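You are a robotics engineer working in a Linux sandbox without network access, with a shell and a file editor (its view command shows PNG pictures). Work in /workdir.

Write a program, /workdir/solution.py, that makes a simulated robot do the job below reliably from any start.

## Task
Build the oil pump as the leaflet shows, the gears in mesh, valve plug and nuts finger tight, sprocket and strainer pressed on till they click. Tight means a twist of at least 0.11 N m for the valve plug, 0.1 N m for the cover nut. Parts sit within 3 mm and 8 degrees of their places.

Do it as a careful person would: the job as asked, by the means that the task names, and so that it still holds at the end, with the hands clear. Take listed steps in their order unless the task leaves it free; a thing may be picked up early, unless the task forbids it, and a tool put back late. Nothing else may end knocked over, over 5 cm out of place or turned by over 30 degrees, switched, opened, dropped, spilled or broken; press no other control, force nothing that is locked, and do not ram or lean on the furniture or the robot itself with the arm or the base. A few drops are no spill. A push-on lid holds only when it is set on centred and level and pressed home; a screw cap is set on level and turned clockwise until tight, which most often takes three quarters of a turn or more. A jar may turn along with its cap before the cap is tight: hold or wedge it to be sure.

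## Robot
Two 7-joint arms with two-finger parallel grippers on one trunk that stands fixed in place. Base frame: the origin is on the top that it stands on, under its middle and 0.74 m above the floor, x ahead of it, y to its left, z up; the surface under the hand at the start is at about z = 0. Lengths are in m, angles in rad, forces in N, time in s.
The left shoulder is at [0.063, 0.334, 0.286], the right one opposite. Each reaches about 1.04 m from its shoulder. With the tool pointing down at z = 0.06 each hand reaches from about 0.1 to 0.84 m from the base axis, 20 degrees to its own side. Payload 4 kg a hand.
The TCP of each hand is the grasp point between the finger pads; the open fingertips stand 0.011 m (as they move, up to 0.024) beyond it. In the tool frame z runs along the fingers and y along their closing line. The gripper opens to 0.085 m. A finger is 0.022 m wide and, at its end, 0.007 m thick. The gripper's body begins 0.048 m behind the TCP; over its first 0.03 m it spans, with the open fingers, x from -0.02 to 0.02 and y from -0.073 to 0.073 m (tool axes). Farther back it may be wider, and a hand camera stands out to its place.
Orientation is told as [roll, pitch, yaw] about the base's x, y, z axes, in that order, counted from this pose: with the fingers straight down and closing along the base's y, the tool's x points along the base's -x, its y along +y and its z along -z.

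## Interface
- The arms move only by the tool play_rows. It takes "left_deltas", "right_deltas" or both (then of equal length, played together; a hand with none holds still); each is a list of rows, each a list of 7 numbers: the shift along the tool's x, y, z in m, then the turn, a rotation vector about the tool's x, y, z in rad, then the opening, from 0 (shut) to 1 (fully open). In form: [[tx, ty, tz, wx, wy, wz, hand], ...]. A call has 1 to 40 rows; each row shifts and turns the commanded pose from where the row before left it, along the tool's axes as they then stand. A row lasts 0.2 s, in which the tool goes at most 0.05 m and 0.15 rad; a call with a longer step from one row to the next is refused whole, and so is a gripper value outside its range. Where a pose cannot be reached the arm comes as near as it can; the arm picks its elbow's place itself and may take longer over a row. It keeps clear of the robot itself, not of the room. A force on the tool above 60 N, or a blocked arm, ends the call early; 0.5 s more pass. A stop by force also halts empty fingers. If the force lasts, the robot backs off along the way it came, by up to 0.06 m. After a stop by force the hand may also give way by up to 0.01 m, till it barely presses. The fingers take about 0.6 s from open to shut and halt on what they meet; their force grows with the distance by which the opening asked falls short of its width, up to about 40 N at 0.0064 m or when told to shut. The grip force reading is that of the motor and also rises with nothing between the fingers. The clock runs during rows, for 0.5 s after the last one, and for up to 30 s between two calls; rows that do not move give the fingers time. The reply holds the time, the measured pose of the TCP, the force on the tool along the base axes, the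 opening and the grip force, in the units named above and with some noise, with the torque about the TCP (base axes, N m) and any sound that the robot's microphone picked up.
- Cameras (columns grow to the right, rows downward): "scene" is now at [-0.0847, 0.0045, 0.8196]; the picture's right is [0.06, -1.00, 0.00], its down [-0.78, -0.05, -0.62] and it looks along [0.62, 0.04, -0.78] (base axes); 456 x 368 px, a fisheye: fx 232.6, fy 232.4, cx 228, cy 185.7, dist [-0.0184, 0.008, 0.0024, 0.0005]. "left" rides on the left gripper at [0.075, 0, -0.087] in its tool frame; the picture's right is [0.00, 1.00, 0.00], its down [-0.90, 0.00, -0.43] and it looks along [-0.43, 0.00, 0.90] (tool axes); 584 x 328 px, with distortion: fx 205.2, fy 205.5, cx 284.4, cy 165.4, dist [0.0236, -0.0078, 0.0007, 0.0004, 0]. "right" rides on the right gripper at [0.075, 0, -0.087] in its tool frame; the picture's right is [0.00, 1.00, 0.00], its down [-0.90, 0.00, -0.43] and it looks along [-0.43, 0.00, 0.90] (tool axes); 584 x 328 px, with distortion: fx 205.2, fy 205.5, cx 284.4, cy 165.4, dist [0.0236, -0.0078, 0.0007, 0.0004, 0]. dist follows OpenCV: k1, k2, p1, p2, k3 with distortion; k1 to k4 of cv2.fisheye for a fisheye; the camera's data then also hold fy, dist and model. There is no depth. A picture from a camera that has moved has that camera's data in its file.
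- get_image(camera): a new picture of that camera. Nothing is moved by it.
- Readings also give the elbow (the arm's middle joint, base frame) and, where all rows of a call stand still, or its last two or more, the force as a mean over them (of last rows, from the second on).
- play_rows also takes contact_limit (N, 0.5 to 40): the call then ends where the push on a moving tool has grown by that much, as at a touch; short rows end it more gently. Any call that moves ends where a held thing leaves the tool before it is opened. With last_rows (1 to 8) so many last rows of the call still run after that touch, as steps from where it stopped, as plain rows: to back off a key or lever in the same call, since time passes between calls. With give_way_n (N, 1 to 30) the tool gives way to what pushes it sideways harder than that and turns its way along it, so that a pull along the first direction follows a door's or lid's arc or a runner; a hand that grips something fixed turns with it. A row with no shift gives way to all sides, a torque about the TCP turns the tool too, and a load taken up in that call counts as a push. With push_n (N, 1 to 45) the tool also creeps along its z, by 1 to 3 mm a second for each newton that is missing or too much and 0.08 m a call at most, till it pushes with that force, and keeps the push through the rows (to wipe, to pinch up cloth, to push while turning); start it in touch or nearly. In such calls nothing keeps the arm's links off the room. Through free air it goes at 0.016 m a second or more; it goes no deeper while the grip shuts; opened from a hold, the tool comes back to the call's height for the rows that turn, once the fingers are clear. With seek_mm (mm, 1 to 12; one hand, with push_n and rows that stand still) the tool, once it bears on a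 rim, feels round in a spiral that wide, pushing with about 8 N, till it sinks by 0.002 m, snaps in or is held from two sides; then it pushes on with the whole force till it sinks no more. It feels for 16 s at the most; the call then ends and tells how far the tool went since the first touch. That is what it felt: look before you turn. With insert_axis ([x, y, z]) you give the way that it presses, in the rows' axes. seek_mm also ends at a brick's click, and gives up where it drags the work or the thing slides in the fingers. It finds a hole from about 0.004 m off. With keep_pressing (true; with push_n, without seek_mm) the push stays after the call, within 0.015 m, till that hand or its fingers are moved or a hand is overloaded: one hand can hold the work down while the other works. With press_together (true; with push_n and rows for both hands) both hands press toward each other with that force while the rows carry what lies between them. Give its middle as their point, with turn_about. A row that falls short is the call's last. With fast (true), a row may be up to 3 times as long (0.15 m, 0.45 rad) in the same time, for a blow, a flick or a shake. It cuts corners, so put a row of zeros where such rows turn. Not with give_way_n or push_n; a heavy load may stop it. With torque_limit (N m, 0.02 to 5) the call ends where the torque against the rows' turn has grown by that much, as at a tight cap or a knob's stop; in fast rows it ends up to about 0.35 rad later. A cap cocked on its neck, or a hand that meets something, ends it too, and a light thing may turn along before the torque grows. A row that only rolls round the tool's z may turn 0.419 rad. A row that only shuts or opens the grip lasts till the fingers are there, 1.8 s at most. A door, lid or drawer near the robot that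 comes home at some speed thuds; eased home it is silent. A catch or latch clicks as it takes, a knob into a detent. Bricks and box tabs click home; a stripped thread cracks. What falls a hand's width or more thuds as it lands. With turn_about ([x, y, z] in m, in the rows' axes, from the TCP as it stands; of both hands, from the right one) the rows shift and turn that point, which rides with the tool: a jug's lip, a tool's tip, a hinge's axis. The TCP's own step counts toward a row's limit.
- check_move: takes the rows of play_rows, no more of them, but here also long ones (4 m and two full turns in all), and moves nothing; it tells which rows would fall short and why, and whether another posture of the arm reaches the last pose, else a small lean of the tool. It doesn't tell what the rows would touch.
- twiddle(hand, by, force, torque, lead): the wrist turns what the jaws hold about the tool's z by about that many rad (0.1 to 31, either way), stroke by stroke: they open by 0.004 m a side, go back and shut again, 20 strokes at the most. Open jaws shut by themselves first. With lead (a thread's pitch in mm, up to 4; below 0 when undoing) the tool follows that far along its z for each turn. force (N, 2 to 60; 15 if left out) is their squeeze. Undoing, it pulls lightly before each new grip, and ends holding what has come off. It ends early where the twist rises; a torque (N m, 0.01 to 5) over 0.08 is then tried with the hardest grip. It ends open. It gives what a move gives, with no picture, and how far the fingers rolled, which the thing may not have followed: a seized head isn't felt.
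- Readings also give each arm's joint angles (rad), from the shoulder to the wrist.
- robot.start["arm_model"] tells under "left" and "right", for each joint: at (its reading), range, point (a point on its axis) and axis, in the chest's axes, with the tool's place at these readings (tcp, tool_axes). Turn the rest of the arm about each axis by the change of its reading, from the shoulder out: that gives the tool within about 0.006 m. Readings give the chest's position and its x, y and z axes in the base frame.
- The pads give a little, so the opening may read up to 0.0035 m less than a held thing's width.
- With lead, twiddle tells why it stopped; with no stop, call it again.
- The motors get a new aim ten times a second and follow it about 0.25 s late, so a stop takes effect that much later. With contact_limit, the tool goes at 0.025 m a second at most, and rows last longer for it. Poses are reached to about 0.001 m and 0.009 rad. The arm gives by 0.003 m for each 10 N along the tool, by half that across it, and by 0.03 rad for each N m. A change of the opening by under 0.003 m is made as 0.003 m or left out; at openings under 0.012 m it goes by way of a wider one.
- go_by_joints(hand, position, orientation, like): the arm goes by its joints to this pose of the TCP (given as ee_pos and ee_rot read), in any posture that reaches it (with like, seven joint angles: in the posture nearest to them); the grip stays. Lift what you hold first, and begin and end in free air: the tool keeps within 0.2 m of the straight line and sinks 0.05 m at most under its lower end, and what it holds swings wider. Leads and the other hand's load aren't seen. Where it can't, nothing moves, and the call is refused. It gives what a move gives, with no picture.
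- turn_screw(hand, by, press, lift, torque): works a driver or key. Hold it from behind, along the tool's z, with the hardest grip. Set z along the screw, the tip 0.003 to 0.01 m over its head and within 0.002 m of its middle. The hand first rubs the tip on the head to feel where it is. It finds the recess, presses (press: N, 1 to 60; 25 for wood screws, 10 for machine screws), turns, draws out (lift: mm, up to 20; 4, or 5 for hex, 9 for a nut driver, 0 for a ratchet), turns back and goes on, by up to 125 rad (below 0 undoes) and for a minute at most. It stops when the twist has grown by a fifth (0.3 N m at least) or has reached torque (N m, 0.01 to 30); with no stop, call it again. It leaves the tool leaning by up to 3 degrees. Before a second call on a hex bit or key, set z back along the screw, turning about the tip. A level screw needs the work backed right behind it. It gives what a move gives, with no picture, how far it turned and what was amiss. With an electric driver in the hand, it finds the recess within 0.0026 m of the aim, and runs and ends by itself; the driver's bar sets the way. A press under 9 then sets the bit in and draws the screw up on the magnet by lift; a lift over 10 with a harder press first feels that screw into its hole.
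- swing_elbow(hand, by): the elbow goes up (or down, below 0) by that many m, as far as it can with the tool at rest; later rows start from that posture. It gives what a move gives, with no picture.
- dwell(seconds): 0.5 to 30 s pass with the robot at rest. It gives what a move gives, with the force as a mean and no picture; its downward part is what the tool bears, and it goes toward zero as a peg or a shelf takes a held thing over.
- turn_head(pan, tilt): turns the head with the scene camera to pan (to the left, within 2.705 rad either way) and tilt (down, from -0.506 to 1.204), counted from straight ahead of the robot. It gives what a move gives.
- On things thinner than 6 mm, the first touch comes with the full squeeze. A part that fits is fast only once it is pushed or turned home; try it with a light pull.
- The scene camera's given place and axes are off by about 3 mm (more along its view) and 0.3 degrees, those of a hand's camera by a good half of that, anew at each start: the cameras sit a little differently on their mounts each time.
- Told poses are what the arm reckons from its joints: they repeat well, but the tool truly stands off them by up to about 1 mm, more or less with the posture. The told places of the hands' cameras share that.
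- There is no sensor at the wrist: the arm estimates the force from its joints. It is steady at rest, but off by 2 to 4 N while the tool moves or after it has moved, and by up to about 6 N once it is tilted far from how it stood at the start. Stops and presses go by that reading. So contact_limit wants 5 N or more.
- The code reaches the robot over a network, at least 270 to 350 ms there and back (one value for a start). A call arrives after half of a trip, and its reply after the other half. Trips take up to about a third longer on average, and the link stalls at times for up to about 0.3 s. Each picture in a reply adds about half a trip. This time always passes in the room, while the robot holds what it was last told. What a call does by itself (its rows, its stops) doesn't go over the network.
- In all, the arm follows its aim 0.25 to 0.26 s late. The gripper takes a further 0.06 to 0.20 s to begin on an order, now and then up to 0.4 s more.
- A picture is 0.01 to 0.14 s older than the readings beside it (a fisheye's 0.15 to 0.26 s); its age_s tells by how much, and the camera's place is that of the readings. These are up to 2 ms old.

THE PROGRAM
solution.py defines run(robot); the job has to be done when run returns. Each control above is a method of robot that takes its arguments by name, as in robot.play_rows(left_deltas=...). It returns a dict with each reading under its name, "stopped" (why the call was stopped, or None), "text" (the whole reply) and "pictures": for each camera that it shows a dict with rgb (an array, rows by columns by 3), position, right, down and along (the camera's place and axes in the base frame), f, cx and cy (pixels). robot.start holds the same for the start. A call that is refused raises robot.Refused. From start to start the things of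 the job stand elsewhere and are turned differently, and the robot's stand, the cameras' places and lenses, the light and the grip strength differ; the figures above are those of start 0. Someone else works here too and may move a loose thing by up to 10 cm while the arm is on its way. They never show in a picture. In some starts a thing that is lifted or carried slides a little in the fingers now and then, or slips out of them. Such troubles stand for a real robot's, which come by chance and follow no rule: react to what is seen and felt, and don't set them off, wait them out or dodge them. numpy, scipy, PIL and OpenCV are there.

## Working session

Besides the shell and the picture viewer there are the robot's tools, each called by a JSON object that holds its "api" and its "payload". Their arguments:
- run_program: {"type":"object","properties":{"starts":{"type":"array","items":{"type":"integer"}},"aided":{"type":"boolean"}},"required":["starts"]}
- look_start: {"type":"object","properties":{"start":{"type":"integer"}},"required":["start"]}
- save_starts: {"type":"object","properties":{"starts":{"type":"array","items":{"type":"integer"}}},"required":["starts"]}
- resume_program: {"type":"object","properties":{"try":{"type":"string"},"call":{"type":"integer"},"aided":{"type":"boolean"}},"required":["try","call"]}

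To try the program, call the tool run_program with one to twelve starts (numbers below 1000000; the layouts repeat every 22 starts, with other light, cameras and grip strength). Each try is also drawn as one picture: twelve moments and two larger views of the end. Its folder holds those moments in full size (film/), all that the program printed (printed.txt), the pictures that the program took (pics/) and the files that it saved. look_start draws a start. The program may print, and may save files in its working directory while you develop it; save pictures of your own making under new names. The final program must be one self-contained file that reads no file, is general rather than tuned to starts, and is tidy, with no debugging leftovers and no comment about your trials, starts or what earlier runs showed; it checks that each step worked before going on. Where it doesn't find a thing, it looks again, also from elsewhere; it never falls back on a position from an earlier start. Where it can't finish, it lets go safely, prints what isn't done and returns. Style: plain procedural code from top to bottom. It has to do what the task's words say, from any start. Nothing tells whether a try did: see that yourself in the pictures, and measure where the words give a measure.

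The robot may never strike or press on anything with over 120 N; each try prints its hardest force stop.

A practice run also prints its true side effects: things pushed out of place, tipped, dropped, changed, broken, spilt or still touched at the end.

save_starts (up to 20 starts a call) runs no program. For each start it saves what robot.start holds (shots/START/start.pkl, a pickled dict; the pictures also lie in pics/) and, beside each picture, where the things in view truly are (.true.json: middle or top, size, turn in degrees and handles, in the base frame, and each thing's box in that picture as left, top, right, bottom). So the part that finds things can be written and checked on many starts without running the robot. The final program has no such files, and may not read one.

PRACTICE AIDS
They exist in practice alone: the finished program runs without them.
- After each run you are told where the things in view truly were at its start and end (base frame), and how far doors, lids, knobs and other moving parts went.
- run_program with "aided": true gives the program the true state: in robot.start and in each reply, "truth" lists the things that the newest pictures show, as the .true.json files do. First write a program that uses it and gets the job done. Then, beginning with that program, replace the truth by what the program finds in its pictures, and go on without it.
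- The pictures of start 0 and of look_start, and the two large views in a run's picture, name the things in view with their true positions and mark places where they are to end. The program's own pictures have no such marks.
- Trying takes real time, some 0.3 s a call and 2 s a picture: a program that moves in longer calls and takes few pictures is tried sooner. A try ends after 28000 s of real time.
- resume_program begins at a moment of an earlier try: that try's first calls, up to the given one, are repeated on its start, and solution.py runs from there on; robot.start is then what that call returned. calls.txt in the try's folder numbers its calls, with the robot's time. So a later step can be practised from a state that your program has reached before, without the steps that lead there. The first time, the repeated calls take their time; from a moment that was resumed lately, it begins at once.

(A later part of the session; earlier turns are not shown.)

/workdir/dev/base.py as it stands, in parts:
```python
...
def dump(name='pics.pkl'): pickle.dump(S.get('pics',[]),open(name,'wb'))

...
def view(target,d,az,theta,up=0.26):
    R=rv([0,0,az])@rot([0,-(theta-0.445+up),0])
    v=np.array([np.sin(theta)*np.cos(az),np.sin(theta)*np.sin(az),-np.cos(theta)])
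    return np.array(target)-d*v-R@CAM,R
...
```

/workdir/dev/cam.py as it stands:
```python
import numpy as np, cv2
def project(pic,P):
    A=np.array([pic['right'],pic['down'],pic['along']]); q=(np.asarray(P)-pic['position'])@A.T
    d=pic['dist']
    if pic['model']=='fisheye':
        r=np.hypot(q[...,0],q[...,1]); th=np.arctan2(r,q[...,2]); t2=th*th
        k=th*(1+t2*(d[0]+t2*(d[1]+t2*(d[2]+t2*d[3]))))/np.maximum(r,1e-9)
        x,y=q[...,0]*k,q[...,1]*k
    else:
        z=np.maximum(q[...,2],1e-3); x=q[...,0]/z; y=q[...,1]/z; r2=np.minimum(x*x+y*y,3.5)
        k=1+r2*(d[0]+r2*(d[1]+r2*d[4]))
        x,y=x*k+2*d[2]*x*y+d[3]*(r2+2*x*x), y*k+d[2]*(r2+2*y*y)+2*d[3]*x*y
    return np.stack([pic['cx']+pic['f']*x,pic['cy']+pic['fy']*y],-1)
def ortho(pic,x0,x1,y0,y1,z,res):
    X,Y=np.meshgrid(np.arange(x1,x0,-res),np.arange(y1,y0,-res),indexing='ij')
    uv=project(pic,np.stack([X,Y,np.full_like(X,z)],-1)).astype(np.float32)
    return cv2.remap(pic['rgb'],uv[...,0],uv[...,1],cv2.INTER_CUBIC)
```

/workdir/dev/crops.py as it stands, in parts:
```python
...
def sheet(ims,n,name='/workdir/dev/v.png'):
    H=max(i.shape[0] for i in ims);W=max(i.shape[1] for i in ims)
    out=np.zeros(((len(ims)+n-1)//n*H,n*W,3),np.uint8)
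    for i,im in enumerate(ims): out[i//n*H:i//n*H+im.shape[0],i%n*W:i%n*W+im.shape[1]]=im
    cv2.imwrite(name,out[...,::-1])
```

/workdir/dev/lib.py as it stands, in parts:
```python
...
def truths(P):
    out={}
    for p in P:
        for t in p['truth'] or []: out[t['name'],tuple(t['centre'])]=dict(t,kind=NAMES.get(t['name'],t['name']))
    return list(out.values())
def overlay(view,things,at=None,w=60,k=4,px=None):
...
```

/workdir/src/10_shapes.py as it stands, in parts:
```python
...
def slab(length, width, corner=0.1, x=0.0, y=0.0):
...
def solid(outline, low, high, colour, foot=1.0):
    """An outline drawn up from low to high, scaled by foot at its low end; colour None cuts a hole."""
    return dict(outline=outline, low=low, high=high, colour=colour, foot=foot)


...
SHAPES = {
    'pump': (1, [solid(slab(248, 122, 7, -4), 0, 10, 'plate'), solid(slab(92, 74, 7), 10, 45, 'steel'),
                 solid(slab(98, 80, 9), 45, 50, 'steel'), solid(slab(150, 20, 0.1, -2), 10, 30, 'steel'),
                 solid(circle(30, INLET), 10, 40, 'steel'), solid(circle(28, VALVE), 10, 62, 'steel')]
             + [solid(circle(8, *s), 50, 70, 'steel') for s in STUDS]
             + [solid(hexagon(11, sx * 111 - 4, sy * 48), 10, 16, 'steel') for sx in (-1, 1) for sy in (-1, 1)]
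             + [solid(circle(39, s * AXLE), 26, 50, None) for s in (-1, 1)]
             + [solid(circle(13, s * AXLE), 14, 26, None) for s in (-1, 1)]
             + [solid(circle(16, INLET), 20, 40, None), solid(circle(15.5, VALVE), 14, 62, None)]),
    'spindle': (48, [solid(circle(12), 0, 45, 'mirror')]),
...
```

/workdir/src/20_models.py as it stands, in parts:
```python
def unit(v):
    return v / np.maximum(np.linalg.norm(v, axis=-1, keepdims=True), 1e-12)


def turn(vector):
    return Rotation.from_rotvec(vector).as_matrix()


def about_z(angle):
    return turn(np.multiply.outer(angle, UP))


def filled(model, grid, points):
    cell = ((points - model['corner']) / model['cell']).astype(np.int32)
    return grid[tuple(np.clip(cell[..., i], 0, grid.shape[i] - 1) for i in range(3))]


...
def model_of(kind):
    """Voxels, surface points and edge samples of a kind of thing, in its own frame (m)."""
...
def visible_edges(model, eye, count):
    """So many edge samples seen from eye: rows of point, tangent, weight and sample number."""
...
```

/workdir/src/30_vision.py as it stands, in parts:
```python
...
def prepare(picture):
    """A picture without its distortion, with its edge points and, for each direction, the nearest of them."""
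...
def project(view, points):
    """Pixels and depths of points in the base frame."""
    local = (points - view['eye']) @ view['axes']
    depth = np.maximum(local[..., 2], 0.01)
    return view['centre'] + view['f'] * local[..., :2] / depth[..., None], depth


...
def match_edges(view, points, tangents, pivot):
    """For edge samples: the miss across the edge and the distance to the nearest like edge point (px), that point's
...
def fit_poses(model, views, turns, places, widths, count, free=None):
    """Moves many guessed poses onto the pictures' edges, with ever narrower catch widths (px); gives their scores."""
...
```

```bash
cd /workdir && cat src/20_models.py src/30_vision.py
```

```text
def unit(v):
    return v / np.maximum(np.linalg.norm(v, axis=-1, keepdims=True), 1e-12)


def turn(vector):
    return Rotation.from_rotvec(vector).as_matrix()


def about_z(angle):
    return turn(np.multiply.outer(angle, UP))


def filled(model, grid, points):
    cell = ((points - model['corner']) / model['cell']).astype(np.int32)
    return grid[tuple(np.clip(cell[..., i], 0, grid.shape[i] - 1) for i in range(3))]


def solid_edges(piece, spacing):
    """Samples along a solid's rims and upright edges, with the normals of the two faces that meet there."""
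    top = np.c_[piece['outline'], np.full(len(piece['outline']), piece['high'])] / 1000
    low = np.c_[piece['outline'] * piece['foot'], np.full(len(top), piece['low'])] / 1000
    ahead = np.roll(top, -1, 0) - top
    side = unit(np.cross(ahead, top - low)) * (1 if piece['colour'] else -1)
    length = np.linalg.norm(ahead, axis=1)
    run = np.r_[0, np.cumsum(length)]
    s = np.arange(spacing / 2, run[-1], spacing)
    i = np.searchsorted(run, s) - 1
    share = ((s - run[i]) / length[i])[:, None]
    rows = []
    for rim, cap in ((low, -UP), (top, UP)):
        points = rim[i] + share * (np.roll(rim, -1, 0) - rim)[i]
        rows.append(np.stack([points, unit(ahead)[i], side[i], np.tile(cap, (len(i), 1))], 1))
    height = (piece['high'] - piece['low']) / 1000
    for z in np.arange(spacing / 2, height, spacing) / height:
        rows.append(np.stack([low + z * (top - low), unit(top - low), side, np.roll(side, 1, 0)], 1))
    return np.concatenate(rows)


@functools.cache
def model_of(kind):
    """Voxels, surface points and edge samples of a kind of thing, in its own frame (m)."""
    fold, pieces = SHAPES[kind]
    reach = np.concatenate([p['outline'] for p in pieces])
    low = np.r_[reach.min(0), min(p['low'] for p in pieces)] / 1000
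    high = np.r_[reach.max(0), max(p['high'] for p in pieces)] / 1000
    size = np.linalg.norm(high - low)
    cell = 0.0005 if size < 0.14 else 0.001
    corner = low - 3 * cell
    grid = np.zeros(np.round((high - corner) / cell).astype(int)[[2, 0, 1]] + 3, np.uint8)
    for piece in pieces:
        z0, z1 = (round((piece[end] / 1000 - corner[2]) / cell) for end in ('low', 'high'))
        for z in range(z0, z1):
            scale = 1 + (piece['foot'] - 1) * (z1 - z - 0.5) / (z1 - z0)
            outline = ((piece['outline'] * scale / 1000 - corner[:2]) / cell - 0.5)[:, ::-1]
            cv2.fillPoly(grid[z], [np.round(outline * 16).astype(np.int32)], int(piece['colour'] is not None), shift=4)
    body = grid.transpose(1, 2, 0) > 0
    core = ndimage.binary_erosion(body)
    model = dict(kind=kind, fold=fold, corner=corner, cell=cell, size=size, middle=(low + high) / 2, height=high[2],
                 core=core, body=body, outlines={})
    edges = [solid_edges(p, np.clip(size / 60, 0.0007, 0.002)) for p in pieces]
    owner = np.concatenate([np.full(len(e), k) for k, e in enumerate(edges)])
    edges = np.concatenate(edges)
    on_surface = filled(model, ndimage.maximum_filter(body, 3) & ~core, edges[:, 0])
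    model['edges'], model['owner'] = edges[on_surface], owner[on_surface]
    skin = (np.argwhere(body & ~core) + 0.5) * cell + corner
    for name, spacing in (('skin', 2 * cell), ('hull', 0.003)):
        model[name] = skin[np.unique(np.floor((skin - corner) / spacing) @ [1, 1e3, 1e6], return_index=True)[1]]
    return model


def in_sight(model, points, eye):
    steps = np.arange(3 * model['cell'], min(model['size'], 0.13), 1.7 * model['cell'])
    rays = points[:, None] + unit(eye - points)[:, None] * steps[:, None]
    return ~filled(model, model['core'], rays).any(1)


def visible_edges(model, eye, count):
    """So many edge samples seen from eye: rows of point, tangent, weight and sample number."""
    point, tangent, first, second = model['edges'].transpose(1, 0, 2)
    facing = [((eye - point) * normal).sum(1) > 0 for normal in (first, second)]
    contour = facing[0] != facing[1]
    crease = facing[0] & facing[1] & ((first * second).sum(1) < 0.6)
    length = np.linalg.norm(np.cross(tangent, unit(eye - point)), axis=1)
    keep = np.flatnonzero((contour | crease) & (length > 0.15))
    keep = keep[np.random.default_rng(0).permutation(len(keep))[:3 * count]]
    keep = np.resize(np.r_[keep[in_sight(model, point[keep], eye)], keep[:1]], count)
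    weight = np.where(contour[keep], 1.0, 0.6) * length[keep]
    return np.c_[point[keep], tangent[keep], weight, keep].astype(np.float32)


def outlines_for(model, eyes, count):
    """Edge samples for many eye positions; those for like directions are worked out once."""
    pitch = 2 * np.pi / model['fold']
    spin = np.round(np.arctan2(eyes[:, 1], eyes[:, 0]) / pitch) * pitch
    spin = about_z(spin).astype(np.float32)
    offset = np.einsum('hij,hi->hj', spin, eyes) - model['middle']
    fine = 6 if count < 100 else 16
    keys = np.c_[np.round(unit(offset) * fine), np.round(np.log(np.linalg.norm(offset, axis=1)) * fine / 4)].astype(int)
    rows = []
    for key in map(tuple, keys.tolist()):
        if (key, count) not in model['outlines']:
            eye = model['middle'] + unit(np.array(key[:3], float)) * np.exp(key[3] * 4 / fine)
            model['outlines'][key, count] = visible_edges(model, eye, count)
        rows.append(model['outlines'][key, count])
    rows = np.array(rows)
    back = spin.transpose(0, 2, 1)
    return rows[..., :3] @ back, rows[..., 3:6] @ back, rows[..., 6]


# ---------------------------------------------------------------- pictures

def prepare(picture):
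    """A picture without its distortion, with its edge points and, for each direction, the nearest of them."""
    f, centre = picture['f'], np.array([picture['cx'], picture['cy']])
    height, width = picture['rgb'].shape[:2]
    lens = np.array([[f, 0, centre[0]], [0, picture['fy'], centre[1]], [0, 0, 1]])
    ideal = np.array([[f, 0, centre[0]], [0, f, centre[1]], [0, 0, 1]])
    maps = cv2.initUndistortRectifyMap(lens, np.array(picture['dist'], float), None, ideal, (width, height), cv2.CV_32FC1)
    rgb = cv2.remap(picture['rgb'].astype(np.float32), *maps, cv2.INTER_CUBIC, borderMode=cv2.BORDER_REPLICATE).clip(0)
    soft = cv2.GaussianBlur(rgb, (0, 0), 0.6)
    gx, gy = (cv2.Scharr(soft, -1, *d, scale=1 / 32) for d in ((1, 0), (0, 1)))
    xx, yy, xy = (gx * gx).sum(2), (gy * gy).sum(2), (gx * gy).sum(2)
    angle = 0.5 * np.arctan2(2 * xy, xx - yy)
    steep = np.sqrt(np.hypot(xx - yy, 2 * xy))
    nx, ny = np.cos(angle), np.sin(angle)
    u, v = np.meshgrid(np.arange(width, dtype=np.float32), np.arange(height, dtype=np.float32))
    before, after = (cv2.remap(steep, u + s * nx, v + s * ny, cv2.INTER_LINEAR) for s in (-1, 1))
    floor = 2.5 * np.median(steep) + 0.012 * soft.mean(2)
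    ridge = (steep > before) & (steep >= after) & (steep > floor)
    shift = 0.5 * (after - before)[ridge] / (2 * steep - before - after)[ridge]
    strength = 1 - (floor / steep.clip(1e-6))[ridge] ** 2 * 0.8
    points = np.c_[u[ridge] + shift * nx[ridge], v[ridge] + shift * ny[ridge], strength]
    nearest = np.zeros((DIRECTIONS, height, width), np.int32)
    for k in range(DIRECTIONS):
        chosen = ridge & (np.cos(2 * (angle - k * np.pi / DIRECTIONS)) > np.cos(0.8))
        labels = cv2.distanceTransformWithLabels((~chosen).astype(np.uint8), cv2.DIST_L2, 5, labelType=cv2.DIST_LABEL_PIXEL)[1]
        nearest[k] = np.r_[0, np.flatnonzero(chosen[ridge])][labels]
    axes = np.array([picture['right'], picture['down'], picture['along']], float).T
    return dict(rgb=rgb, soft=soft, f=f, centre=centre, eye=np.array(picture['position'], float),
                axes=Rotation.from_matrix(axes).as_matrix(), points=points.astype(np.float32), nearest=nearest,
                depth=np.full((height, width), 9, np.float32))


def project(view, points):
    """Pixels and depths of points in the base frame."""
    local = (points - view['eye']) @ view['axes']
    depth = np.maximum(local[..., 2], 0.01)
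    return view['centre'] + view['f'] * local[..., :2] / depth[..., None], depth


def pixel_of(view, uv):
    height, width = view['depth'].shape
    column, row = np.rint(uv[..., 0]), np.rint(uv[..., 1])
    inside = (column > 1) & (column < width - 2) & (row > 1) & (row < height - 2)
    return row.clip(0, height - 1).astype(np.int32), column.clip(0, width - 1).astype(np.int32), inside


def match_edges(view, points, tangents, pivot):
    """For edge samples: the miss across the edge and the distance to the nearest like edge point (px), that point's
    strength, whether the sample can be seen, and how the miss changes as the thing shifts and turns about pivot."""
    axes = view['axes'].astype(np.float32)
    local = (points - view['eye'].astype(np.float32)) @ axes
    depth = np.maximum(local[..., 2:], 0.01)
    uv = view['centre'].astype(np.float32) + view['f'] * local[..., :2] / depth
    plane = np.cross(local, tangents @ axes)
    plane /= np.hypot(plane[..., :1], plane[..., 1:2]) + 1e-9
    row, column, inside = pixel_of(view, uv)
    direction = np.rint(np.arctan2(plane[..., 1], plane[..., 0]) * (DIRECTIONS / np.pi)).astype(np.int32) % DIRECTIONS
    found = view['points'][view['nearest'][direction, row, column]]
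    gap = found[..., :2] - uv
    miss = gap[..., 0] * plane[..., 0] + gap[..., 1] * plane[..., 1]
    along = np.abs(gap[..., 0] * plane[..., 1] - gap[..., 1] * plane[..., 0])
    distance = np.hypot(miss, np.maximum(along - 0.7, 0))
    seen = inside & (depth[..., 0] < view['depth'][row, column] + 0.004)
    push = (plane * (view['f'] / depth)) @ axes.T
    return miss, distance, found[..., 2], seen, np.concatenate([push, np.cross(points - pivot, push)], -1)


def fit_poses(model, views, turns, places, widths, count, free=None):
    """Moves many guessed poses onto the pictures' edges, with ever narrower catch widths (px); gives their scores."""
    middle = model['middle']
    free = np.ones(6) if free is None else np.asarray(free, float)
    scale = free * np.r_[1, 1, 1, np.full(3, 3 / model['size'])]
    samples = [outlines_for(model, np.einsum('hij,hi->hj', turns, view['eye'] - places), count) for view in views]
    for step, width in enumerate(list(widths) + [widths[-1]]):
        pivots = places + turns @ middle
        normal, pull = np.zeros((len(places), 6, 6)), np.zeros((len(places), 6))
        got, possible = np.zeros(len(places)), np.zeros(len(places))
        back = turns.transpose(0, 2, 1).astype(np.float32)
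        for view, (points, tangents, weight) in zip(views, samples):
            miss, distance, strength, seen, slope = match_edges(
                view, points @ back + places[:, None].astype(np.float32), tangents @ back, pivots[:, None].astype(np.float32))
            trust = weight * seen * strength / (1 + (distance / width) ** 2) ** 2
            got += trust.sum(1)
            possible += (weight * np.where(seen, 1, 0.1)).sum(1)
            weighted = slope * trust[..., None]
            normal += weighted.transpose(0, 2, 1) @ slope
            pull += (weighted * miss[..., None]).sum(1)
        if step == len(widths):
            return turns, places, got / possible
        normal *= np.outer(scale, scale)
        damping = 0.004 * width * np.trace(normal, axis1=1, axis2=2) / free.sum() + 1.0
        move = 1.4 * scale * np.linalg.solve(normal + damping[:, None, None] * np.eye(6), (pull * scale)[..., None])[..., 0]
        turns = turn(move[:, 3:]) @ turns
        places = pivots + move[:, :3] - turns @ middle
```

```bash
cd /workdir && cat dev/base.py dev/exp3.py dev/lib.py dev/t1.py dev/crops.py
```

```text
import numpy as np, pickle, os, sys, json, time
import cv2
from scipy.spatial.transform import Rotation as Rot
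R0=np.diag([-1.,1.,-1.])
def rot(rpy): return Rot.from_euler('xyz',rpy).as_matrix()@R0
def rpy(R): return Rot.from_matrix(R@R0).as_euler('xyz')
def rv(v): return Rot.from_rotvec(v).as_matrix()
CAM=np.array([0.075,0,-0.087])
SH={'left':np.array([0.06,0.33,0.286]),'right':np.array([0.06,-0.33,0.286])}
S={}
def begin(robot):
    S['robot']=robot; S['r']=robot.start; S['g']={h:min(1,robot.start[h+'_finger_gap']/0.085) for h in SH}
    S['cmd']={h:pose(h) for h in SH}
def pose(h):
    r=S['r']; return np.array(r[h+'_ee_pos']),rot(r[h+'_ee_rot'])
def brief(h,tag=''):
    r=S['r']
    first=[l for l in r['text'].split('\n') if not l.startswith(('clock','left','right','chest','head'))]
    print(tag,'t',r['clock'],h,r[h+'_ee_pos'],r[h+'_ee_rot'],'F',r[h+'_wrist_force'],'T',r[h+'_wrist_torque'],'gap',r[h+'_finger_gap'],r[h+'_grasp_force'],'q',r[h+'_joint angles'],'STOP',r['stopped'],first)
def rows_for(path,g):
    rows=[]
    for (p0,Ra),(p1,Rb) in zip(path,path[1:]):
        rows.append([float(x) for x in (*(Ra.T@(p1-p0)),*Rot.from_matrix(Ra.T@Rb).as_rotvec(),g)])
    return rows
def line(p0,Ra,p1,Rb,step=0.045,ang=0.14):
    w=Rot.from_matrix(Ra.T@Rb).as_rotvec(); d=np.array(p1)-p0
    n=int(max(np.linalg.norm(d)/step,np.linalg.norm(w)/ang))+1
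    return [(p0+d*i/n,Ra@rv(w*i/n)) for i in range(n+1)]
def play(h,rows,**kw):
    for i in range(0,len(rows),40):
        S['r']=S['robot'].play_rows(**{h+'_deltas':rows[i:i+40]},**kw)
        p,R=S['cmd'][h]
        for r in rows[i:i+40]:
            p=p+R@np.array(r[:3]); R=R@rv(r[3:6])
        S['cmd'][h]=(p,R); pm,Rm=pose(h)
        if S['r']['stopped'] or 'push_n' in kw or 'give_way_n' in kw or np.linalg.norm(pm-p)>0.006:
            if np.linalg.norm(pm-p)>0.006 and not kw: brief(h,'SHORT '+str(p.round(4)))
            S['cmd'][h]=(pm,Rm)
        if S['r']['stopped']: break
    return S['r']
def move(h,p,R=None,g=None,step=0.045,**kw):
    if g is not None: S['g'][h]=g
    p0,Ra=S['cmd'][h]
    if R is None: R=Ra
    return play(h,rows_for(line(p0,Ra,p,R,step),S['g'][h]),**kw)
def polar(h,p,R):
    d=p-SH[h]; az=np.arctan2(d[1],d[0])
    z=R[:,2]; ax=np.cross([0,0,-1],z); s=np.linalg.norm(ax)
    tilt=ax/max(s,1e-9)*np.arctan2(s,-z[2])
    x=(rv(-tilt)@R)[:,0]
    spin=(np.arctan2(x[1],x[0])-az+np.pi)%(2*np.pi)-np.pi
    return np.array([az,np.hypot(d[0],d[1]),p[2],spin,*(rv([0,0,-az])@tilt)[:2]])
def unpolar(h,c):
    az,r,z,spin,t0,t1=c
    p=np.array([SH[h][0]+r*np.cos(az),SH[h][1]+r*np.sin(az),z])
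    return p,rv([0,0,az])@rv([t0,t1,0])@rv([0,0,spin+np.pi])@R0
def swing(h,p,R,g=None,**kw):
    if g is not None: S['g'][h]=g
    a=polar(h,*S['cmd'][h]); b=polar(h,np.array(p,float),R)
    for n in range(1,200):
        path=[unpolar(h,a+(b-a)*i/n) for i in range(n+1)]
        rows=rows_for(path,S['g'][h]); A=np.array(rows)
        if np.linalg.norm(A[:,:3],axis=1).max()<0.048 and np.linalg.norm(A[:,3:6],axis=1).max()<0.145: break
    return play(h,rows,**kw)
def pic(h,tag=''):
    r=S['robot'].get_image(camera=h)
    p=dict(r['pictures'][h]); p['hand']=h; p['tag']=tag; p['truth']=r.get('truth'); p['read']={k:v for k,v in S['r'].items() if k not in('pictures','truth','text')}
    S.setdefault('pics',[]).append(p); return p
def dump(name='pics.pkl'): pickle.dump(S.get('pics',[]),open(name,'wb'))

def home(h,y,x=0.36,z=0.33):
    p,R=pose(h)
    move(h,[min(p[0],x),p[1],max(p[2],0.33)])
    tp=np.array([x,y,z]); d=tp-SH[h]; az=np.arctan2(d[1],d[0])
    tp,R=unpolar(h,[az,np.hypot(d[0],d[1]),z,0,0,0])
    S['r']=S['robot'].go_by_joints(hand=h,position=tp.tolist(),orientation=rpy(R).tolist(),like=[-az if h=='left' else az,0,0,1.7,0,1.4,0]); S['cmd'][h]=(tp,R)
def view(target,d,az,theta,up=0.26):
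    R=rv([0,0,az])@rot([0,-(theta-0.445+up),0])
    v=np.array([np.sin(theta)*np.cos(az),np.sin(theta)*np.sin(az),-np.cos(theta)])
    return np.array(target)-d*v-R@CAM,R
def still(h,n=1): return play(h,[[0]*6+[S['g'][h]]]*n)
def Rz(a): return rv([0,0,a])
def Ry(a): return rv([0,a,0])
def ik(h,p,R):
    s=1 if h=='left' else -1
    w=np.array(p)-0.3095*R[:,2]-SH[h]; az=np.arctan2(w[1],w[0]); d=np.linalg.norm(w)
    c=(d*d-0.4208**2-0.3144**2)/(2*0.4208*0.3144)
    if abs(c)>1: return None
    q4=np.arccos(c); q2=np.arccos(w[2]/d)-np.arctan2(0.3144*np.sin(q4),0.4208+0.3144*c)
    M=(Rz(az)@Ry(q2+q4)).T@R@Rz(np.pi)
    k=1 if M[0,2]>=0 else -1
    return np.array([-s*az,q2,0,q4,s*np.arctan2(k*M[1,2],k*M[0,2]),k*np.arccos(M[2,2]),s*np.arctan2(k*M[2,1],-k*M[2,0])])
def fk(h,q):
    s=1 if h=='left' else -1
    A=Rz(-s*q[0])@Ry(q[1]); B=A@Rz(s*q[2])@Ry(q[3]); R=B@Rz(s*q[4])@Ry(q[5])@Rz(s*q[6]+np.pi)
    return SH[h]+0.4208*A[:,2]+0.3144*B[:,2]+0.3095*R[:,2],R
def go(h,p,R,tag='go'):
    q=ik(h,p,R); t0=S['r']['clock']; q0=np.array(S['r'][h+'_joint angles'])
    S['r']=S['robot'].go_by_joints(hand=h,position=[float(x) for x in p],orientation=rpy(R).tolist(),like=q.tolist()); S['cmd'][h]=(np.array(p),R)
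    pm,Rm=pose(h)
    print(tag,h,'dt %.1f dq %.2f'%(S['r']['clock']-t0,abs(q-q0).max()),'err',((pm-p)*1e3).round(1),'qerr',(S['r'][h+'_joint angles']-q).round(2),'q2 %.2f'%q[1],S['r']['stopped'] or '','LEANT' if 'leant' in S['r']['text'] else '')
def park(h): go(h,*fk(h,[0.35 if h=='left' else 0,0.03,0,0.6,0,1.6,0]),'park')
def fproject(pic,P):
    A=np.array([pic['right'],pic['down'],pic['along']]); q=(np.asarray(P)-pic['position'])@A.T; d=pic['dist']
    r=np.hypot(q[...,0],q[...,1]); th=np.arctan2(r,q[...,2]); t2=th*th
    k=th*(1+t2*(d[0]+t2*(d[1]+t2*(d[2]+t2*d[3]))))/np.maximum(r,1e-9)
    return np.stack([pic['cx']+pic['f']*q[...,0]*k,pic['cy']+pic['fy']*q[...,1]*k],-1)
def bench(p):
    X,Y=np.meshgrid(np.arange(-0.4,1.0,0.005),np.arange(-1.1,1.1,0.005),indexing='ij')
    uv=fproject(p,np.stack([X,Y,0*X],-1)).astype(np.float32)
    o=cv2.remap(p['rgb'],uv[...,0],uv[...,1],cv2.INTER_LINEAR).astype(float)
    g=(o[...,1]>1.15*o[...,0])&(o[...,1]>1.08*o[...,2])&(o[...,1]>25)
    g=cv2.morphologyEx(g.astype(np.uint8),cv2.MORPH_OPEN,np.ones((3,3)))>0
    return np.percentile(X[g],[0.3,99.7]),np.percentile(Y[g],[0.3,99.7])
def run(robot):
    sys.stdout=open("log.txt","w",buffering=1)
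    begin(robot)
    park('right'); park('left')
    xs,ys=bench(robot.start['pictures']['scene'])
    S['r']=robot.turn_head(pan=float(np.arctan2(ys.mean(),0.45)),tilt=1.0); p=pic('scene','scene')
    xs,ys=bench(p); x0=xs[0]; ym=ys.mean(); print(xs,ys)
    for h,s in(('left',1),('right',-1)):
        R=rot([0,0,s*np.pi/2])
        for i,dy in enumerate(np.linspace(0.45,-0.03,6)):
            go(h,np.array([max(0.3,x0+0.34),ym+s*dy,0.185]),R); pic(h,'survey')
        c=np.array([x0+0.335,ym-0.01,0.05]); az=np.arctan2(*(c-SH[h])[1::-1])
        for k in (-1.4*s,0,1.4*s):
            p,R=view(c,0.19,az+np.pi+k,0.45,0.15)
            q=ik(h,p,R)
            if q[3]>2.48 or (h=='left' and 0.334-0.42*np.sin(q[1])*np.sin(q[0])>ys[1]-0.075): continue
            go(h,p,R); pic(h,'pump')
        park(h)
    dump()
import glob,pickle,sys,time,json
sys.path.insert(0,'/workdir/dev')
for _f in sorted(glob.glob('/workdir/src/*.py')): exec(compile(open(_f).read(),_f,'exec'))
from crops import sheet
np.set_printoptions(precision=4,suppress=True,linewidth=180)
NAMES={'idler spindle':'spindle','relief piston':'piston','relief spring':'spring','valve plug':'plug','red gasket':'gasket','pump cover':'cover','cover nut':'nut','drive sprocket':'sprocket','pickup strainer':'strainer','cover rest':'rest','gasket rest':'rest'}
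def truths(P):
    out={}
    for p in P:
        for t in p['truth'] or []: out[t['name'],tuple(t['centre'])]=dict(t,kind=NAMES.get(t['name'],t['name']))
    return list(out.values())
def overlay(view,things,at=None,w=60,k=4,px=None):
    im=(255*(view['rgb'].clip(0,255)/255.)**0.65).astype(np.uint8)
    if at is None: x0=y0=0
    else:
        c=project(view,np.array(at))[0]; x0,y0=int(c[0])-w,int(c[1])-w
        im=cv2.warpAffine(im,np.float32([[1,0,-x0],[0,1,-y0]]),(2*w,2*w))
    if px: k=px/im.shape[1]
    im=cv2.resize(im,None,fx=k,fy=k,interpolation=cv2.INTER_CUBIC)
    for kind,R,t in things:
        m=model_of(kind); e=visible_edges(m,R.T@(view['eye']-t),1200 if kind=='pump' else 300)
        uv=(project(view,e[:,:3]@R.T+t)[0]-[x0,y0]+0.5)*k-0.5
        for u,v in uv:
            if abs(u)<5000 and abs(v)<5000: cv2.circle(im,(int(u*16),int(v*16)),12,(255,0,255),-1,cv2.LINE_AA,4)
    return im
exec(open('/workdir/dev/lib.py').read())
P=pickle.load(open('/workdir/runs/007_start0/pics.pkl','rb'))
t0=time.time(); V=[prepare(p) for p in P]; print('prep',(time.time()-t0)/len(P))
for k in SHAPES:
    t0=time.time(); m=model_of(k); print(k,len(m['edges']),len(m['skin']),len(m['hull']),'%.2f'%(time.time()-t0))
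m=model_of('pump'); vs=[V[i] for i in (8,9,10)]
R,t,s=fit_poses(m,vs,about_z([-np.pi/2]),np.array([[0.29,-0.164,0]]),[5,4,3,2,2,1.5,1,1],600,[1,1,0,0,0,1]); print(t,s,Rotation.from_matrix(R).as_rotvec())
sheet([overlay(v,[('pump',R[0],t[0])],t[0]+[0,0,0.03],w=140,px=800) for v in vs[:2]],2)
import sys,pickle; sys.path.insert(0,'/workdir/dev')
from cam import *
def crop(p,c=(284,110),w=70,k=4,gain=None):
    im=p['rgb']; x,y=int(c[0]),int(c[1])
    im=cv2.copyMakeBorder(im,w,w,w,w,0)[y:y+2*w,x:x+2*w]
    im=cv2.resize(im,None,fx=k,fy=k,interpolation=cv2.INTER_CUBIC)[::-1,::-1]
    return (255*(im/255.)**0.65).astype(np.uint8)
def sheet(ims,n,name='/workdir/dev/v.png'):
    H=max(i.shape[0] for i in ims);W=max(i.shape[1] for i in ims)
    out=np.zeros(((len(ims)+n-1)//n*H,n*W,3),np.uint8)
    for i,im in enumerate(ims): out[i//n*H:i//n*H+im.shape[0],i%n*W:i%n*W+im.shape[1]]=im
    cv2.imwrite(name,out[...,::-1])
```

```bash
cd /workdir && python dev/t1.py && cat dev/cam.py dev/truth.py && ls start0/pics runs/007_start0 runs/011_start0
```

```text
prep 0.04955148696899414
pump 9384 26036 11465 0.07
spindle 2672 2172 266 0.00
idler gear 3188 6882 833 0.01
drive gear 2885 8132 1001 0.02
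piston 1772 1318 172 0.00
spring 3394 1898 189 0.00
plug 1215 2124 240 0.00
gasket 946 11381 1390 0.01
cover 2502 21340 2450 0.04
nut 1226 1068 114 0.00
sprocket 1289 5488 648 0.01
strainer 2353 8170 1003 0.03
gear block 752 8914 3844 0.01
valve block 722 9698 4066 0.01
rest 824 17106 1912 0.02
[[ 0.2882 -0.1618  0.    ]] [0.2821] [[-0.     -0.     -1.5727]]
import numpy as np, cv2
def project(pic,P):
    A=np.array([pic['right'],pic['down'],pic['along']]); q=(np.asarray(P)-pic['position'])@A.T
    d=pic['dist']
    if pic['model']=='fisheye':
        r=np.hypot(q[...,0],q[...,1]); th=np.arctan2(r,q[...,2]); t2=th*th
        k=th*(1+t2*(d[0]+t2*(d[1]+t2*(d[2]+t2*d[3]))))/np.maximum(r,1e-9)
        x,y=q[...,0]*k,q[...,1]*k
    else:
        z=np.maximum(q[...,2],1e-3); x=q[...,0]/z; y=q[...,1]/z; r2=np.minimum(x*x+y*y,3.5)
        k=1+r2*(d[0]+r2*(d[1]+r2*d[4]))
        x,y=x*k+2*d[2]*x*y+d[3]*(r2+2*x*x), y*k+d[2]*(r2+2*y*y)+2*d[3]*x*y
    return np.stack([pic['cx']+pic['f']*x,pic['cy']+pic['fy']*y],-1)
def ortho(pic,x0,x1,y0,y1,z,res):
    X,Y=np.meshgrid(np.arange(x1,x0,-res),np.arange(y1,y0,-res),indexing='ij')
    uv=project(pic,np.stack([X,Y,np.full_like(X,z)],-1)).astype(np.float32)
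    return cv2.remap(pic['rgb'],uv[...,0],uv[...,1],cv2.INTER_CUBIC)
import json,glob
def truth(s):
    out={}
    for c in ['scene','left','right']:
        for t in json.load(open(f'/workdir/shots/{s}/pics/000_{c}.true.json'))['things']:
            out[(t['name'],tuple(t['centre']))]=t
    return list(out.values())
if __name__=='__main__':
    names={}
    for s in range(24):
        for t in truth(s):
            names.setdefault(t['name'],[]).append((s,t))
    for n,l in names.items():
        print(n, l[0][1]['size'])
        for s,t in l: print('   ',s,t['centre'],t['size'] if t['size']!=l[0][1]['size'] else '',t['yaw'],t['tilt'],t['foot_top_z'], {k:v for k,v in t.items() if k not in('name','centre','size','yaw','tilt','foot_top_z','box')} or '')
runs/007_start0:
calls.txt
film
film.png
pics
pics.pkl
printed.txt
solution.py

runs/011_start0:
calls.txt
film
film.png
log.txt
pics
pics.pkl
printed.txt
solution.py

start0/pics:
000_left.json
000_left.png
000_right.json
000_right.png
000_scene.json
000_scene.png
```

View /workdir/dev/v.png

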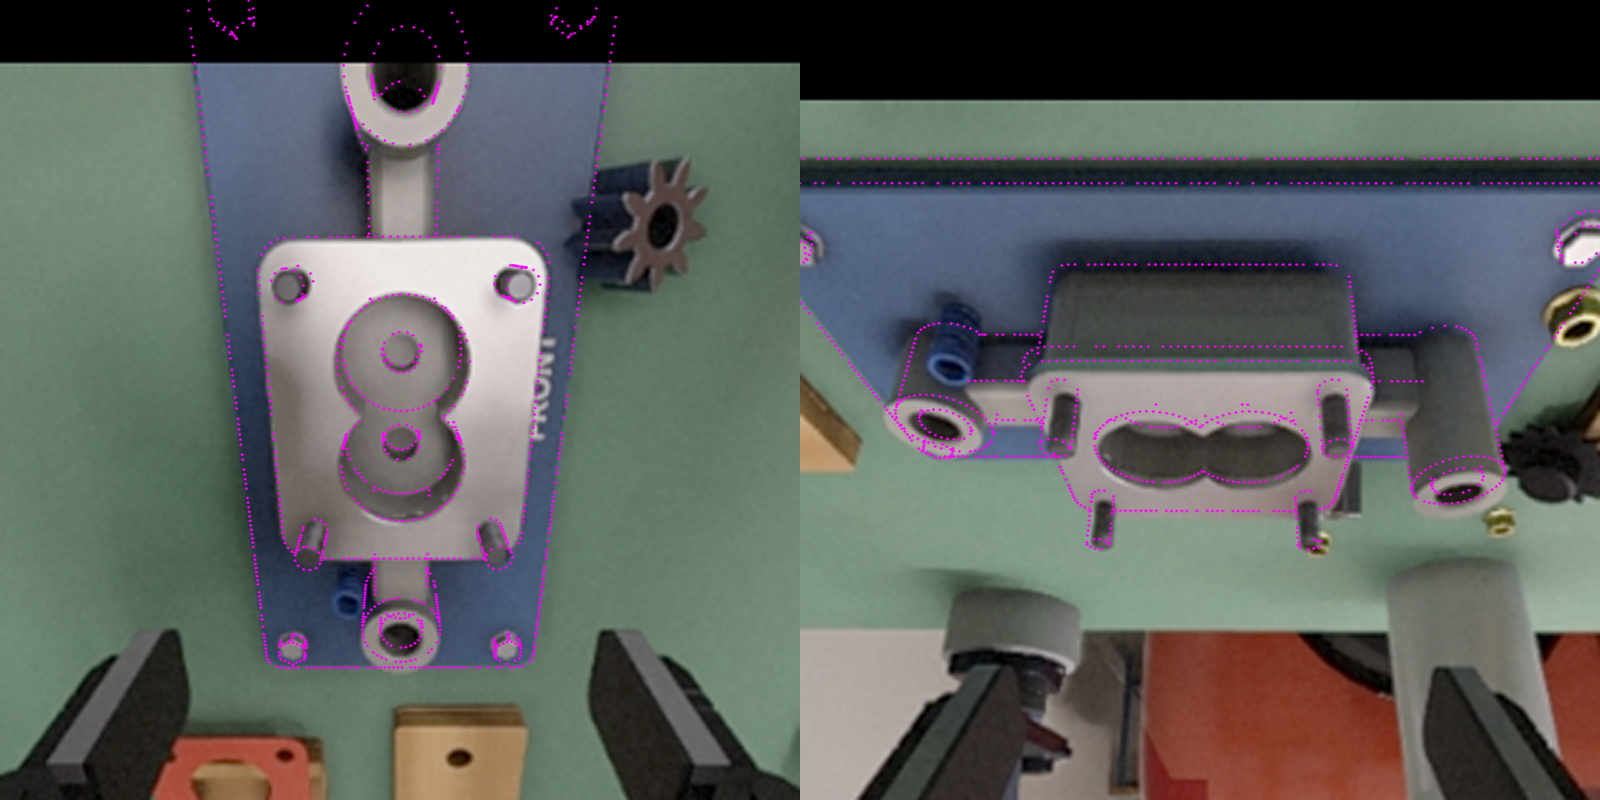

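View /workdir/start0/pics/000_scene.png

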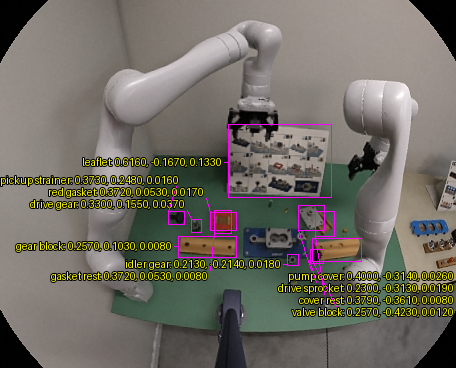

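```bash
cd /workdir && python - <<'EOF'
import re
s=open('src/20_models.py').read()
old=s[s.index("    on_surface = filled("):s.index("    skin = (np.argwhere")]
new='''    point, tangent, first, second = edges.transpose(1, 0, 2)
    blunt = (first * second).sum(1) > 0.9
    wings = [np.where(blunt[:, None], first, np.cross(tangent, first)), np.cross(tangent, second)]
    quarters = np.stack([a * wings[0] + b * wings[1] for a in (-1, 1) for b in (-1, 1)], 1)
    inside = filled(model, body, point[:, None] + 1.6 * cell * quarters)
    count = inside.sum(1)
    outward = (quarters * np.where(inside, -1, 1)[..., None]).sum(1)
    for normal in (first, second):
        normal *= np.sign((normal * outward).sum(1))[:, None]
    real = np.where(blunt, count == 2, count % 2 == 1)
    model['edges'], model['owner'], model['hollow'] = edges[real], owner[real], count[real] == 3
'''
s=s.replace(old,new)
s=s.replace("    contour = facing[0] != facing[1]\n","    contour = (facing[0] != facing[1]) & ~model['hollow']\n")
open('src/20_models.py','w').write(s)
s=open('src/10_shapes.py').read()
s=s.replace("solid(slab(92, 74, 7), 10, 45","solid(slab(92, 74, 7), 10, 49").replace("9), 45, 50","9), 49, 54").replace("INLET), 10, 40","INLET), 10, 44").replace("10, 62","10, 66").replace("*s), 50, 70","*s), 54, 74").replace("26, 50, None","30, 54, None").replace("14, 26, None","18, 30, None").replace("20, 40, None","20, 44, None").replace("14, 62, None","14, 66, None")
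open('src/10_shapes.py','w').write(s)
EOF
cat > dev/dims.py <<'EOF'
exec(open('/workdir/dev/lib.py').read())
import os, scipy.sparse as sp, scipy.sparse.linalg as spl
RUNS=sorted(glob.glob('/workdir/runs/011_*'))+['/workdir/runs/010_start15','/workdir/runs/007_start0']
def load(run,tags=None):
    P=pickle.load(open(run+'/pics.pkl','rb'))
    return [p for p in P if p['hand']!='scene' and (tags is None or p['tag'] in tags)],truths(P)
def finger_mask(v):
    m=np.zeros(v['depth'].shape,np.uint8)
    cv2.fillPoly(m,[np.array([[100,328],[150,232],[190,185],[214,185],[218,215],[180,290],[390,290],[352,215],[356,185],[380,185],[420,232],[470,328]])],1)
    v['depth'][m>0]=0.0
def cam_apply(v,c):
    if 'eye0' not in v: v['eye0'],v['axes0']=v['eye'].copy(),v['axes'].copy()
    v['eye']=v['eye0']+v['axes0']@c[:3]+v.get('shift',0); v['axes']=v['axes0']@turn(c[3:])
def bundle(kind,insts,cams,widths,count=1500,fitdims=True,camfree=True,verbose=True,vs=0.0004):
    """insts: dict(R,t,views,free); view['cam'] key into cams"""
    m=model_of(kind); pieces=SHAPES[kind][1]; nP=len(pieces)*6
    D=np.zeros(nP); keys=sorted({v['cam'] for i in insts for v in i['views']})
    for i in insts:
        i['e']=[]
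        for v in i['views']:
            e=visible_edges(m,i['R'].T@(v['eye']-i['t']),count); e=e[np.unique(e[:,7],return_index=True)[1]]; i['e'].append(e); v.setdefault('shift',np.zeros(3))
    nV=sum(len(i['views']) for i in insts); N=nP+6*len(keys)+6*len(insts)+3*nV
    for w in widths:
        H=np.zeros((N,N)); g=np.zeros(N); iv=nP+6*len(keys)+6*len(insts); sc=[]; own=np.zeros((len(pieces),2))
        for ii,i in enumerate(insts):
            for v,e in zip(i['views'],i['e']):
                cam_apply(v,cams[v['cam']]); idx=e[:,7].astype(int); o=m['owner'][idx]; side=m['edges'][idx,2].copy(); side[:,2]=0; side=unit(side)
                lo=np.array([p['low'] for p in pieces])[o]/1e3; hi=np.array([p['high'] for p in pieces])[o]/1e3; h=(e[:,2]-lo)/(hi-lo)
                c=np.array([p['outline'].mean(0) for p in pieces])[o]/1e3; side[:,:2]*=np.sign(((e[:,:2]-c)*side[:,:2]).sum(1)+1e-3*(np.array([p['colour'] is not None for p in pieces])[o]))[:,None]
                B=np.zeros((len(e),3,6)); B[:,0,0]=1;B[:,1,1]=1;B[:,0,2]=side[:,0]/2;B[:,1,3]=side[:,1]/2;B[:,2,4]=1-h;B[:,2,5]=h
                pts=(e[:,:3]+np.einsum('nij,nj->ni',B,D.reshape(-1,6)[o]))@i['R'].T+i['t']
                miss,dist,st,seen,J=match_edges(v,pts.astype(np.float32),(e[:,3:6]@i['R'].T).astype(np.float32),i['t'])
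                tr=e[:,6]*seen*st/(1+(dist/w)**2)**2; sc.append(tr.sum()/((e[:,6]*seen).sum()+1e-9)); np.add.at(own,o,np.c_[tr,e[:,6]*seen])
                push=J[:,:3]; Jd=np.zeros((len(e),len(pieces),6)); Jd[np.arange(len(e)),o]=np.einsum('ni,nij->nj',push@i['R'],B)
                Jc=-np.c_[push@v['axes'],np.cross(pts-v['eye'],push)@v['axes']]
                k=nP+6*keys.index(v['cam']); j=nP+6*len(keys)+6*ii
                cols=np.r_[np.arange(nP),k+np.arange(6),j+np.arange(6),iv+np.arange(3)]; A=np.c_[Jd.reshape(len(e),-1),Jc,J*i['free'],-push]
                H[np.ix_(cols,cols)]+=(A*tr[:,None]).T@A; g[cols]+=A.T@(tr*miss)
                H[iv+np.arange(3),iv+np.arange(3)]+=3/vs**2; g[iv:iv+3]-=3*v['shift']/vs**2; iv+=3
        pr=np.r_[np.full(nP,3/0.001**2 if fitdims else 1e14),np.tile(np.r_[np.full(3,3/0.001**2),np.full(3,3/0.003**2)] if camfree else np.full(6,1e14),len(keys)),np.tile([1e4,1e4,1e4,10,10,10],len(insts))]
        H[np.arange(len(pr)),np.arange(len(pr))]+=pr; g[:nP]-=pr[:nP]*D
        if camfree: g[nP:nP+6*len(keys)]-=pr[nP:nP+6*len(keys)]*np.concatenate([cams[k] for k in keys])
        x=np.linalg.solve(H,g); D+=x[:nP]
        for n,k in enumerate(keys): cams[k]=cams[k]+x[nP+6*n:nP+6*n+6]
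        iv=nP+6*len(keys)+6*len(insts)
        for ii,i in enumerate(insts):
            d=x[nP+6*len(keys)+6*ii:][:6]*i['free']; i['t']=i['t']+d[:3]; i['R']=turn(d[3:])@i['R']
            for v in i['views']: v['shift']=v['shift']+x[iv:iv+3]; iv+=3
    if verbose:
        print(kind,'score %.3f'%np.mean(sc))
        for p,d,o in zip(pieces,D.reshape(-1,6)*1e3,own):
            c=(p['outline'].max(0)+p['outline'].min(0))/2; sz=np.ptp(p['outline'],axis=0)
            print('  %-6s at %6.1f %6.1f size %6.1f %6.1f z %5.1f %5.1f | d'%(p['colour'],*(c+d[:2]),*(sz+d[2:4]),p['low']+d[4],p['high']+d[5]),d.round(1),'match %.2f'%(o[0]/(o[1]+1e-9)))
    return D
if __name__=='__main__':
    insts=[];cams={}; m=model_of('pump')
    for run in RUNS[:-1]:
        P,T=load(run); V=[]
        gb=[t for t in T if t['name']=='gear block'][0]; vb=[t for t in T if t['name']=='valve block'][0]
        for p in P:
            c=np.array(p['position']); 
            v=prepare(p); v['cam']=(run,p['hand']); cams[v['cam']]=np.zeros(6); finger_mask(v); v['tag']=p['tag']; V.append(v)
        x=(gb['centre'][0]+vb['centre'][0])/2+0.03; y=(gb['centre'][1]+vb['centre'][1])/2
        V=[v for v in V if 20<project(v,np.array([x,y,0.04]))[0][1]<210]
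        g=np.array([[x+a,y+b,0] for a in np.arange(-.04,.041,.008) for b in np.arange(-.04,.041,.008)])
        R,t,s=fit_poses(m,V,about_z(np.full(len(g),-np.pi/2)),g,[6,4,3,2,1.5],150,[1,1,0,0,0,1]); k=s.argmax(); print(run[-8:],len(V),t[k],s[k].round(2))
        insts.append(dict(R=R[k],t=t[k],views=V,free=np.array([1,1,0,0,0,1.])))
    bundle('pump',insts,cams,[3,3,2,2,1.5,1.5,1,1,1,.7,.7,.7])
    for i in insts: print(i['t'],Rotation.from_matrix(i['R']).as_rotvec()[2].round(4),*[(cams[k]*1e3).round(1) for k in sorted({v['cam'] for v in i['views']})],np.std([v['shift'] for v in i['views']]).round(5))
    pickle.dump((cams,[(i['R'],i['t']) for i in insts]),open('/workdir/dev/cams.pkl','wb'))
    i=insts[0]; vs=[v for v in i['views'] if v['tag']=='pump']
    sheet([overlay(v,[('pump',i['R'],i['t'])],i['t']+[0,0,0.03],w=140,px=800) for v in vs[:2]],2)
EOF
time python dev/dims.py
```

```text
1_start0 10 [ 0.2882 -0.165   0.    ] 0.4
1_start1 10 [0.2382 0.1889 0.    ] 0.39
_start14 10 [ 0.2892 -0.1602  0.    ] 0.33
1_start2 10 [0.1859 0.138  0.    ] 0.33
_start20 10 [ 0.2851 -0.1634  0.    ] 0.4
1_start5 10 [ 0.2866 -0.1613  0.    ] 0.47
1_start6 10 [ 0.2882 -0.1633 -0.    ] 0.43
1_start7 10 [ 0.2376 -0.1104  0.    ] 0.35
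1_start8 10 [ 0.2894 -0.1611  0.    ] 0.36
1_start9 10 [ 0.2861 -0.1619  0.    ] 0.44
_start15 10 [ 0.1882 -0.0612  0.    ] 0.39
pump score 0.580
  plate  at   -3.4   -0.5 size  250.0  123.3 z  -6.0  10.6 | d [ 0.6 -0.5  2.   1.3 -6.   0.6] match 0.49
  steel  at    0.5   -0.1 size   90.9   73.0 z  10.1  49.0 | d [ 0.5 -0.1 -1.1 -1.   0.1  0. ] match 0.43
  steel  at    0.5    0.2 size   97.3   79.3 z  52.6  53.2 | d [ 0.5  0.2 -0.7 -0.7  3.6 -0.8] match 0.74
  steel  at   -3.5    0.1 size  149.5   20.3 z  12.7  31.4 | d [-1.5  0.1 -0.5  0.3  2.7  1.4] match 0.34
  steel  at  -91.3   -0.0 size   30.1   30.1 z  11.7  41.6 | d [-5.3 -0.   0.1  0.1  1.7 -2.4] match 0.71
  steel  at   82.3    0.1 size   28.2   27.9 z  10.9  67.6 | d [ 0.3  0.1  0.2 -0.1  0.9  1.6] match 0.70
  steel  at  -37.4  -28.9 size    7.5    7.8 z  54.5  71.3 | d [ 0.6  0.1 -0.5 -0.2  0.5 -2.7] match 0.58
  steel  at  -37.5   29.0 size    7.6    7.9 z  54.3  70.7 | d [ 0.5  0.  -0.4 -0.1  0.3 -3.3] match 0.51
  steel  at   38.4  -28.8 size    7.5    7.2 z  54.4  71.8 | d [ 0.4  0.2 -0.5 -0.8  0.4 -2.2] match 0.57
  steel  at   38.3   29.1 size    7.4    7.7 z  54.3  71.2 | d [ 0.3  0.1 -0.6 -0.3  0.3 -2.8] match 0.59
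  steel  at -114.2  -48.2 size   11.0    9.0 z   9.0  16.4 | d [ 0.8 -0.2 -1.7 -2.  -1.   0.4] match 0.49
  steel  at -114.1   47.8 size   11.4    9.7 z   9.3  16.4 | d [ 0.9 -0.2 -1.3 -1.3 -0.7  0.4] match 0.41
  steel  at  107.3  -47.8 size   10.5    9.0 z   9.1  17.0 | d [ 0.3  0.2 -2.2 -2.  -0.9  1. ] match 0.50
  steel  at  107.4   47.9 size   10.7    9.6 z   8.9  16.5 | d [ 0.4 -0.1 -2.  -1.4 -1.1  0.5] match 0.43
  None   at  -15.0    0.1 size   39.3   39.6 z  28.6  52.6 | d [ 0.3  0.1  0.3  0.6 -1.4 -1.4] match 0.61
  None   at   16.0    0.1 size   39.6   39.5 z  28.1  52.9 | d [ 0.7  0.1  0.6  0.5 -1.9 -1.1] match 0.66
  None   at  -15.1    0.0 size   12.0   11.9 z  17.9  29.4 | d [ 0.2  0.  -1.  -1.1 -0.1 -0.6] match 0.63
  None   at   16.1    0.1 size   12.0   11.9 z  17.9  29.5 | d [ 0.8  0.1 -1.  -1.1 -0.1 -0.5] match 0.62
  None   at  -87.8   -0.1 size   22.8   17.4 z  20.0  40.8 | d [-1.8 -0.1  6.8  1.4  0.  -3.2] match 0.34
  None   at   82.6    0.0 size   15.0   15.0 z  14.2  66.6 | d [ 0.6  0.  -0.5 -0.5  0.2  0.6] match 0.69
[ 0.2874 -0.1629  0.    ] -1.5724 [ 0.7  1.7  1.6 -2.9  2.3  1.6] [ 0.2  0.1 -2.9  1.9  0.2 -0.4] 0.00022
[0.2375 0.1878 0.    ] -1.5729 [ 0.8  1.6  0.6 -3.6  0.   0.9] [-0.8  1.4 -0.4 -2.9  2.4  2.2] 0.00043
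[ 0.2879 -0.1614  0.    ] -1.5709 [ 0.7 -1.8  1.   1.4  3.4  0.5] [ 2.2  0.1  3.2 -2.4  5.4  0.7] 0.00032
[0.1863 0.1374 0.    ] -1.5743 [-2.  -2.1 -0.   0.3 -3.  -1.7] [ 0.9  1.8 -3.6  1.6 -0.4  3.4] 0.00039
[ 0.2866 -0.1622  0.    ] -1.5719 [-0.7  1.4  1.4  2.1  0.7  0.2] [ 1.8  0.3  0.   2.4  3.6 -1.5] 0.00029
[ 0.2863 -0.1614  0.    ] -1.5705 [-0.4  0.6  0.2  1.3  3.9  0.8] [ 0.1  2.  -1.7 -1.8  3.5  3.1] 0.00041
[ 0.2878 -0.162  -0.    ] -1.5748 [ 0.  -0.3  2.4 -1.4  2.3 -3.1] [-0.5  1.6  0.7 -3.  -1.1  2.5] 0.00042
[ 0.2375 -0.1116  0.    ] -1.5726 [ 0.  -1.1 -2.4 -1.7  0.3 -1. ] [ 1.3  2.  -1.2 -3.6  1.8  1. ] 0.00027
[ 0.2879 -0.1609  0.    ] -1.5707 [ 1.4  2.2  0.8 -1.9  2.4 -0.7] [-1.2  1.5 -1.4 -4.  -0.1  1.6] 0.00038
[ 0.2867 -0.162   0.    ] -1.5727 [-0.8  1.  -1.3  3.1 -0.5  0.1] [-0.8  1.3  1.9  0.7  0.2  1.1] 0.00039
[ 0.1875 -0.0609  0.    ] -1.5719 [ 0.7  0.2 -2.8 -0.5 -0.6  0.2] [ 0.6  0.3 -5.8 -2.4  1.4 -0.7] 0.00028
real	0m23.982s
user	0m26.094s
sys	0m1.753s
```

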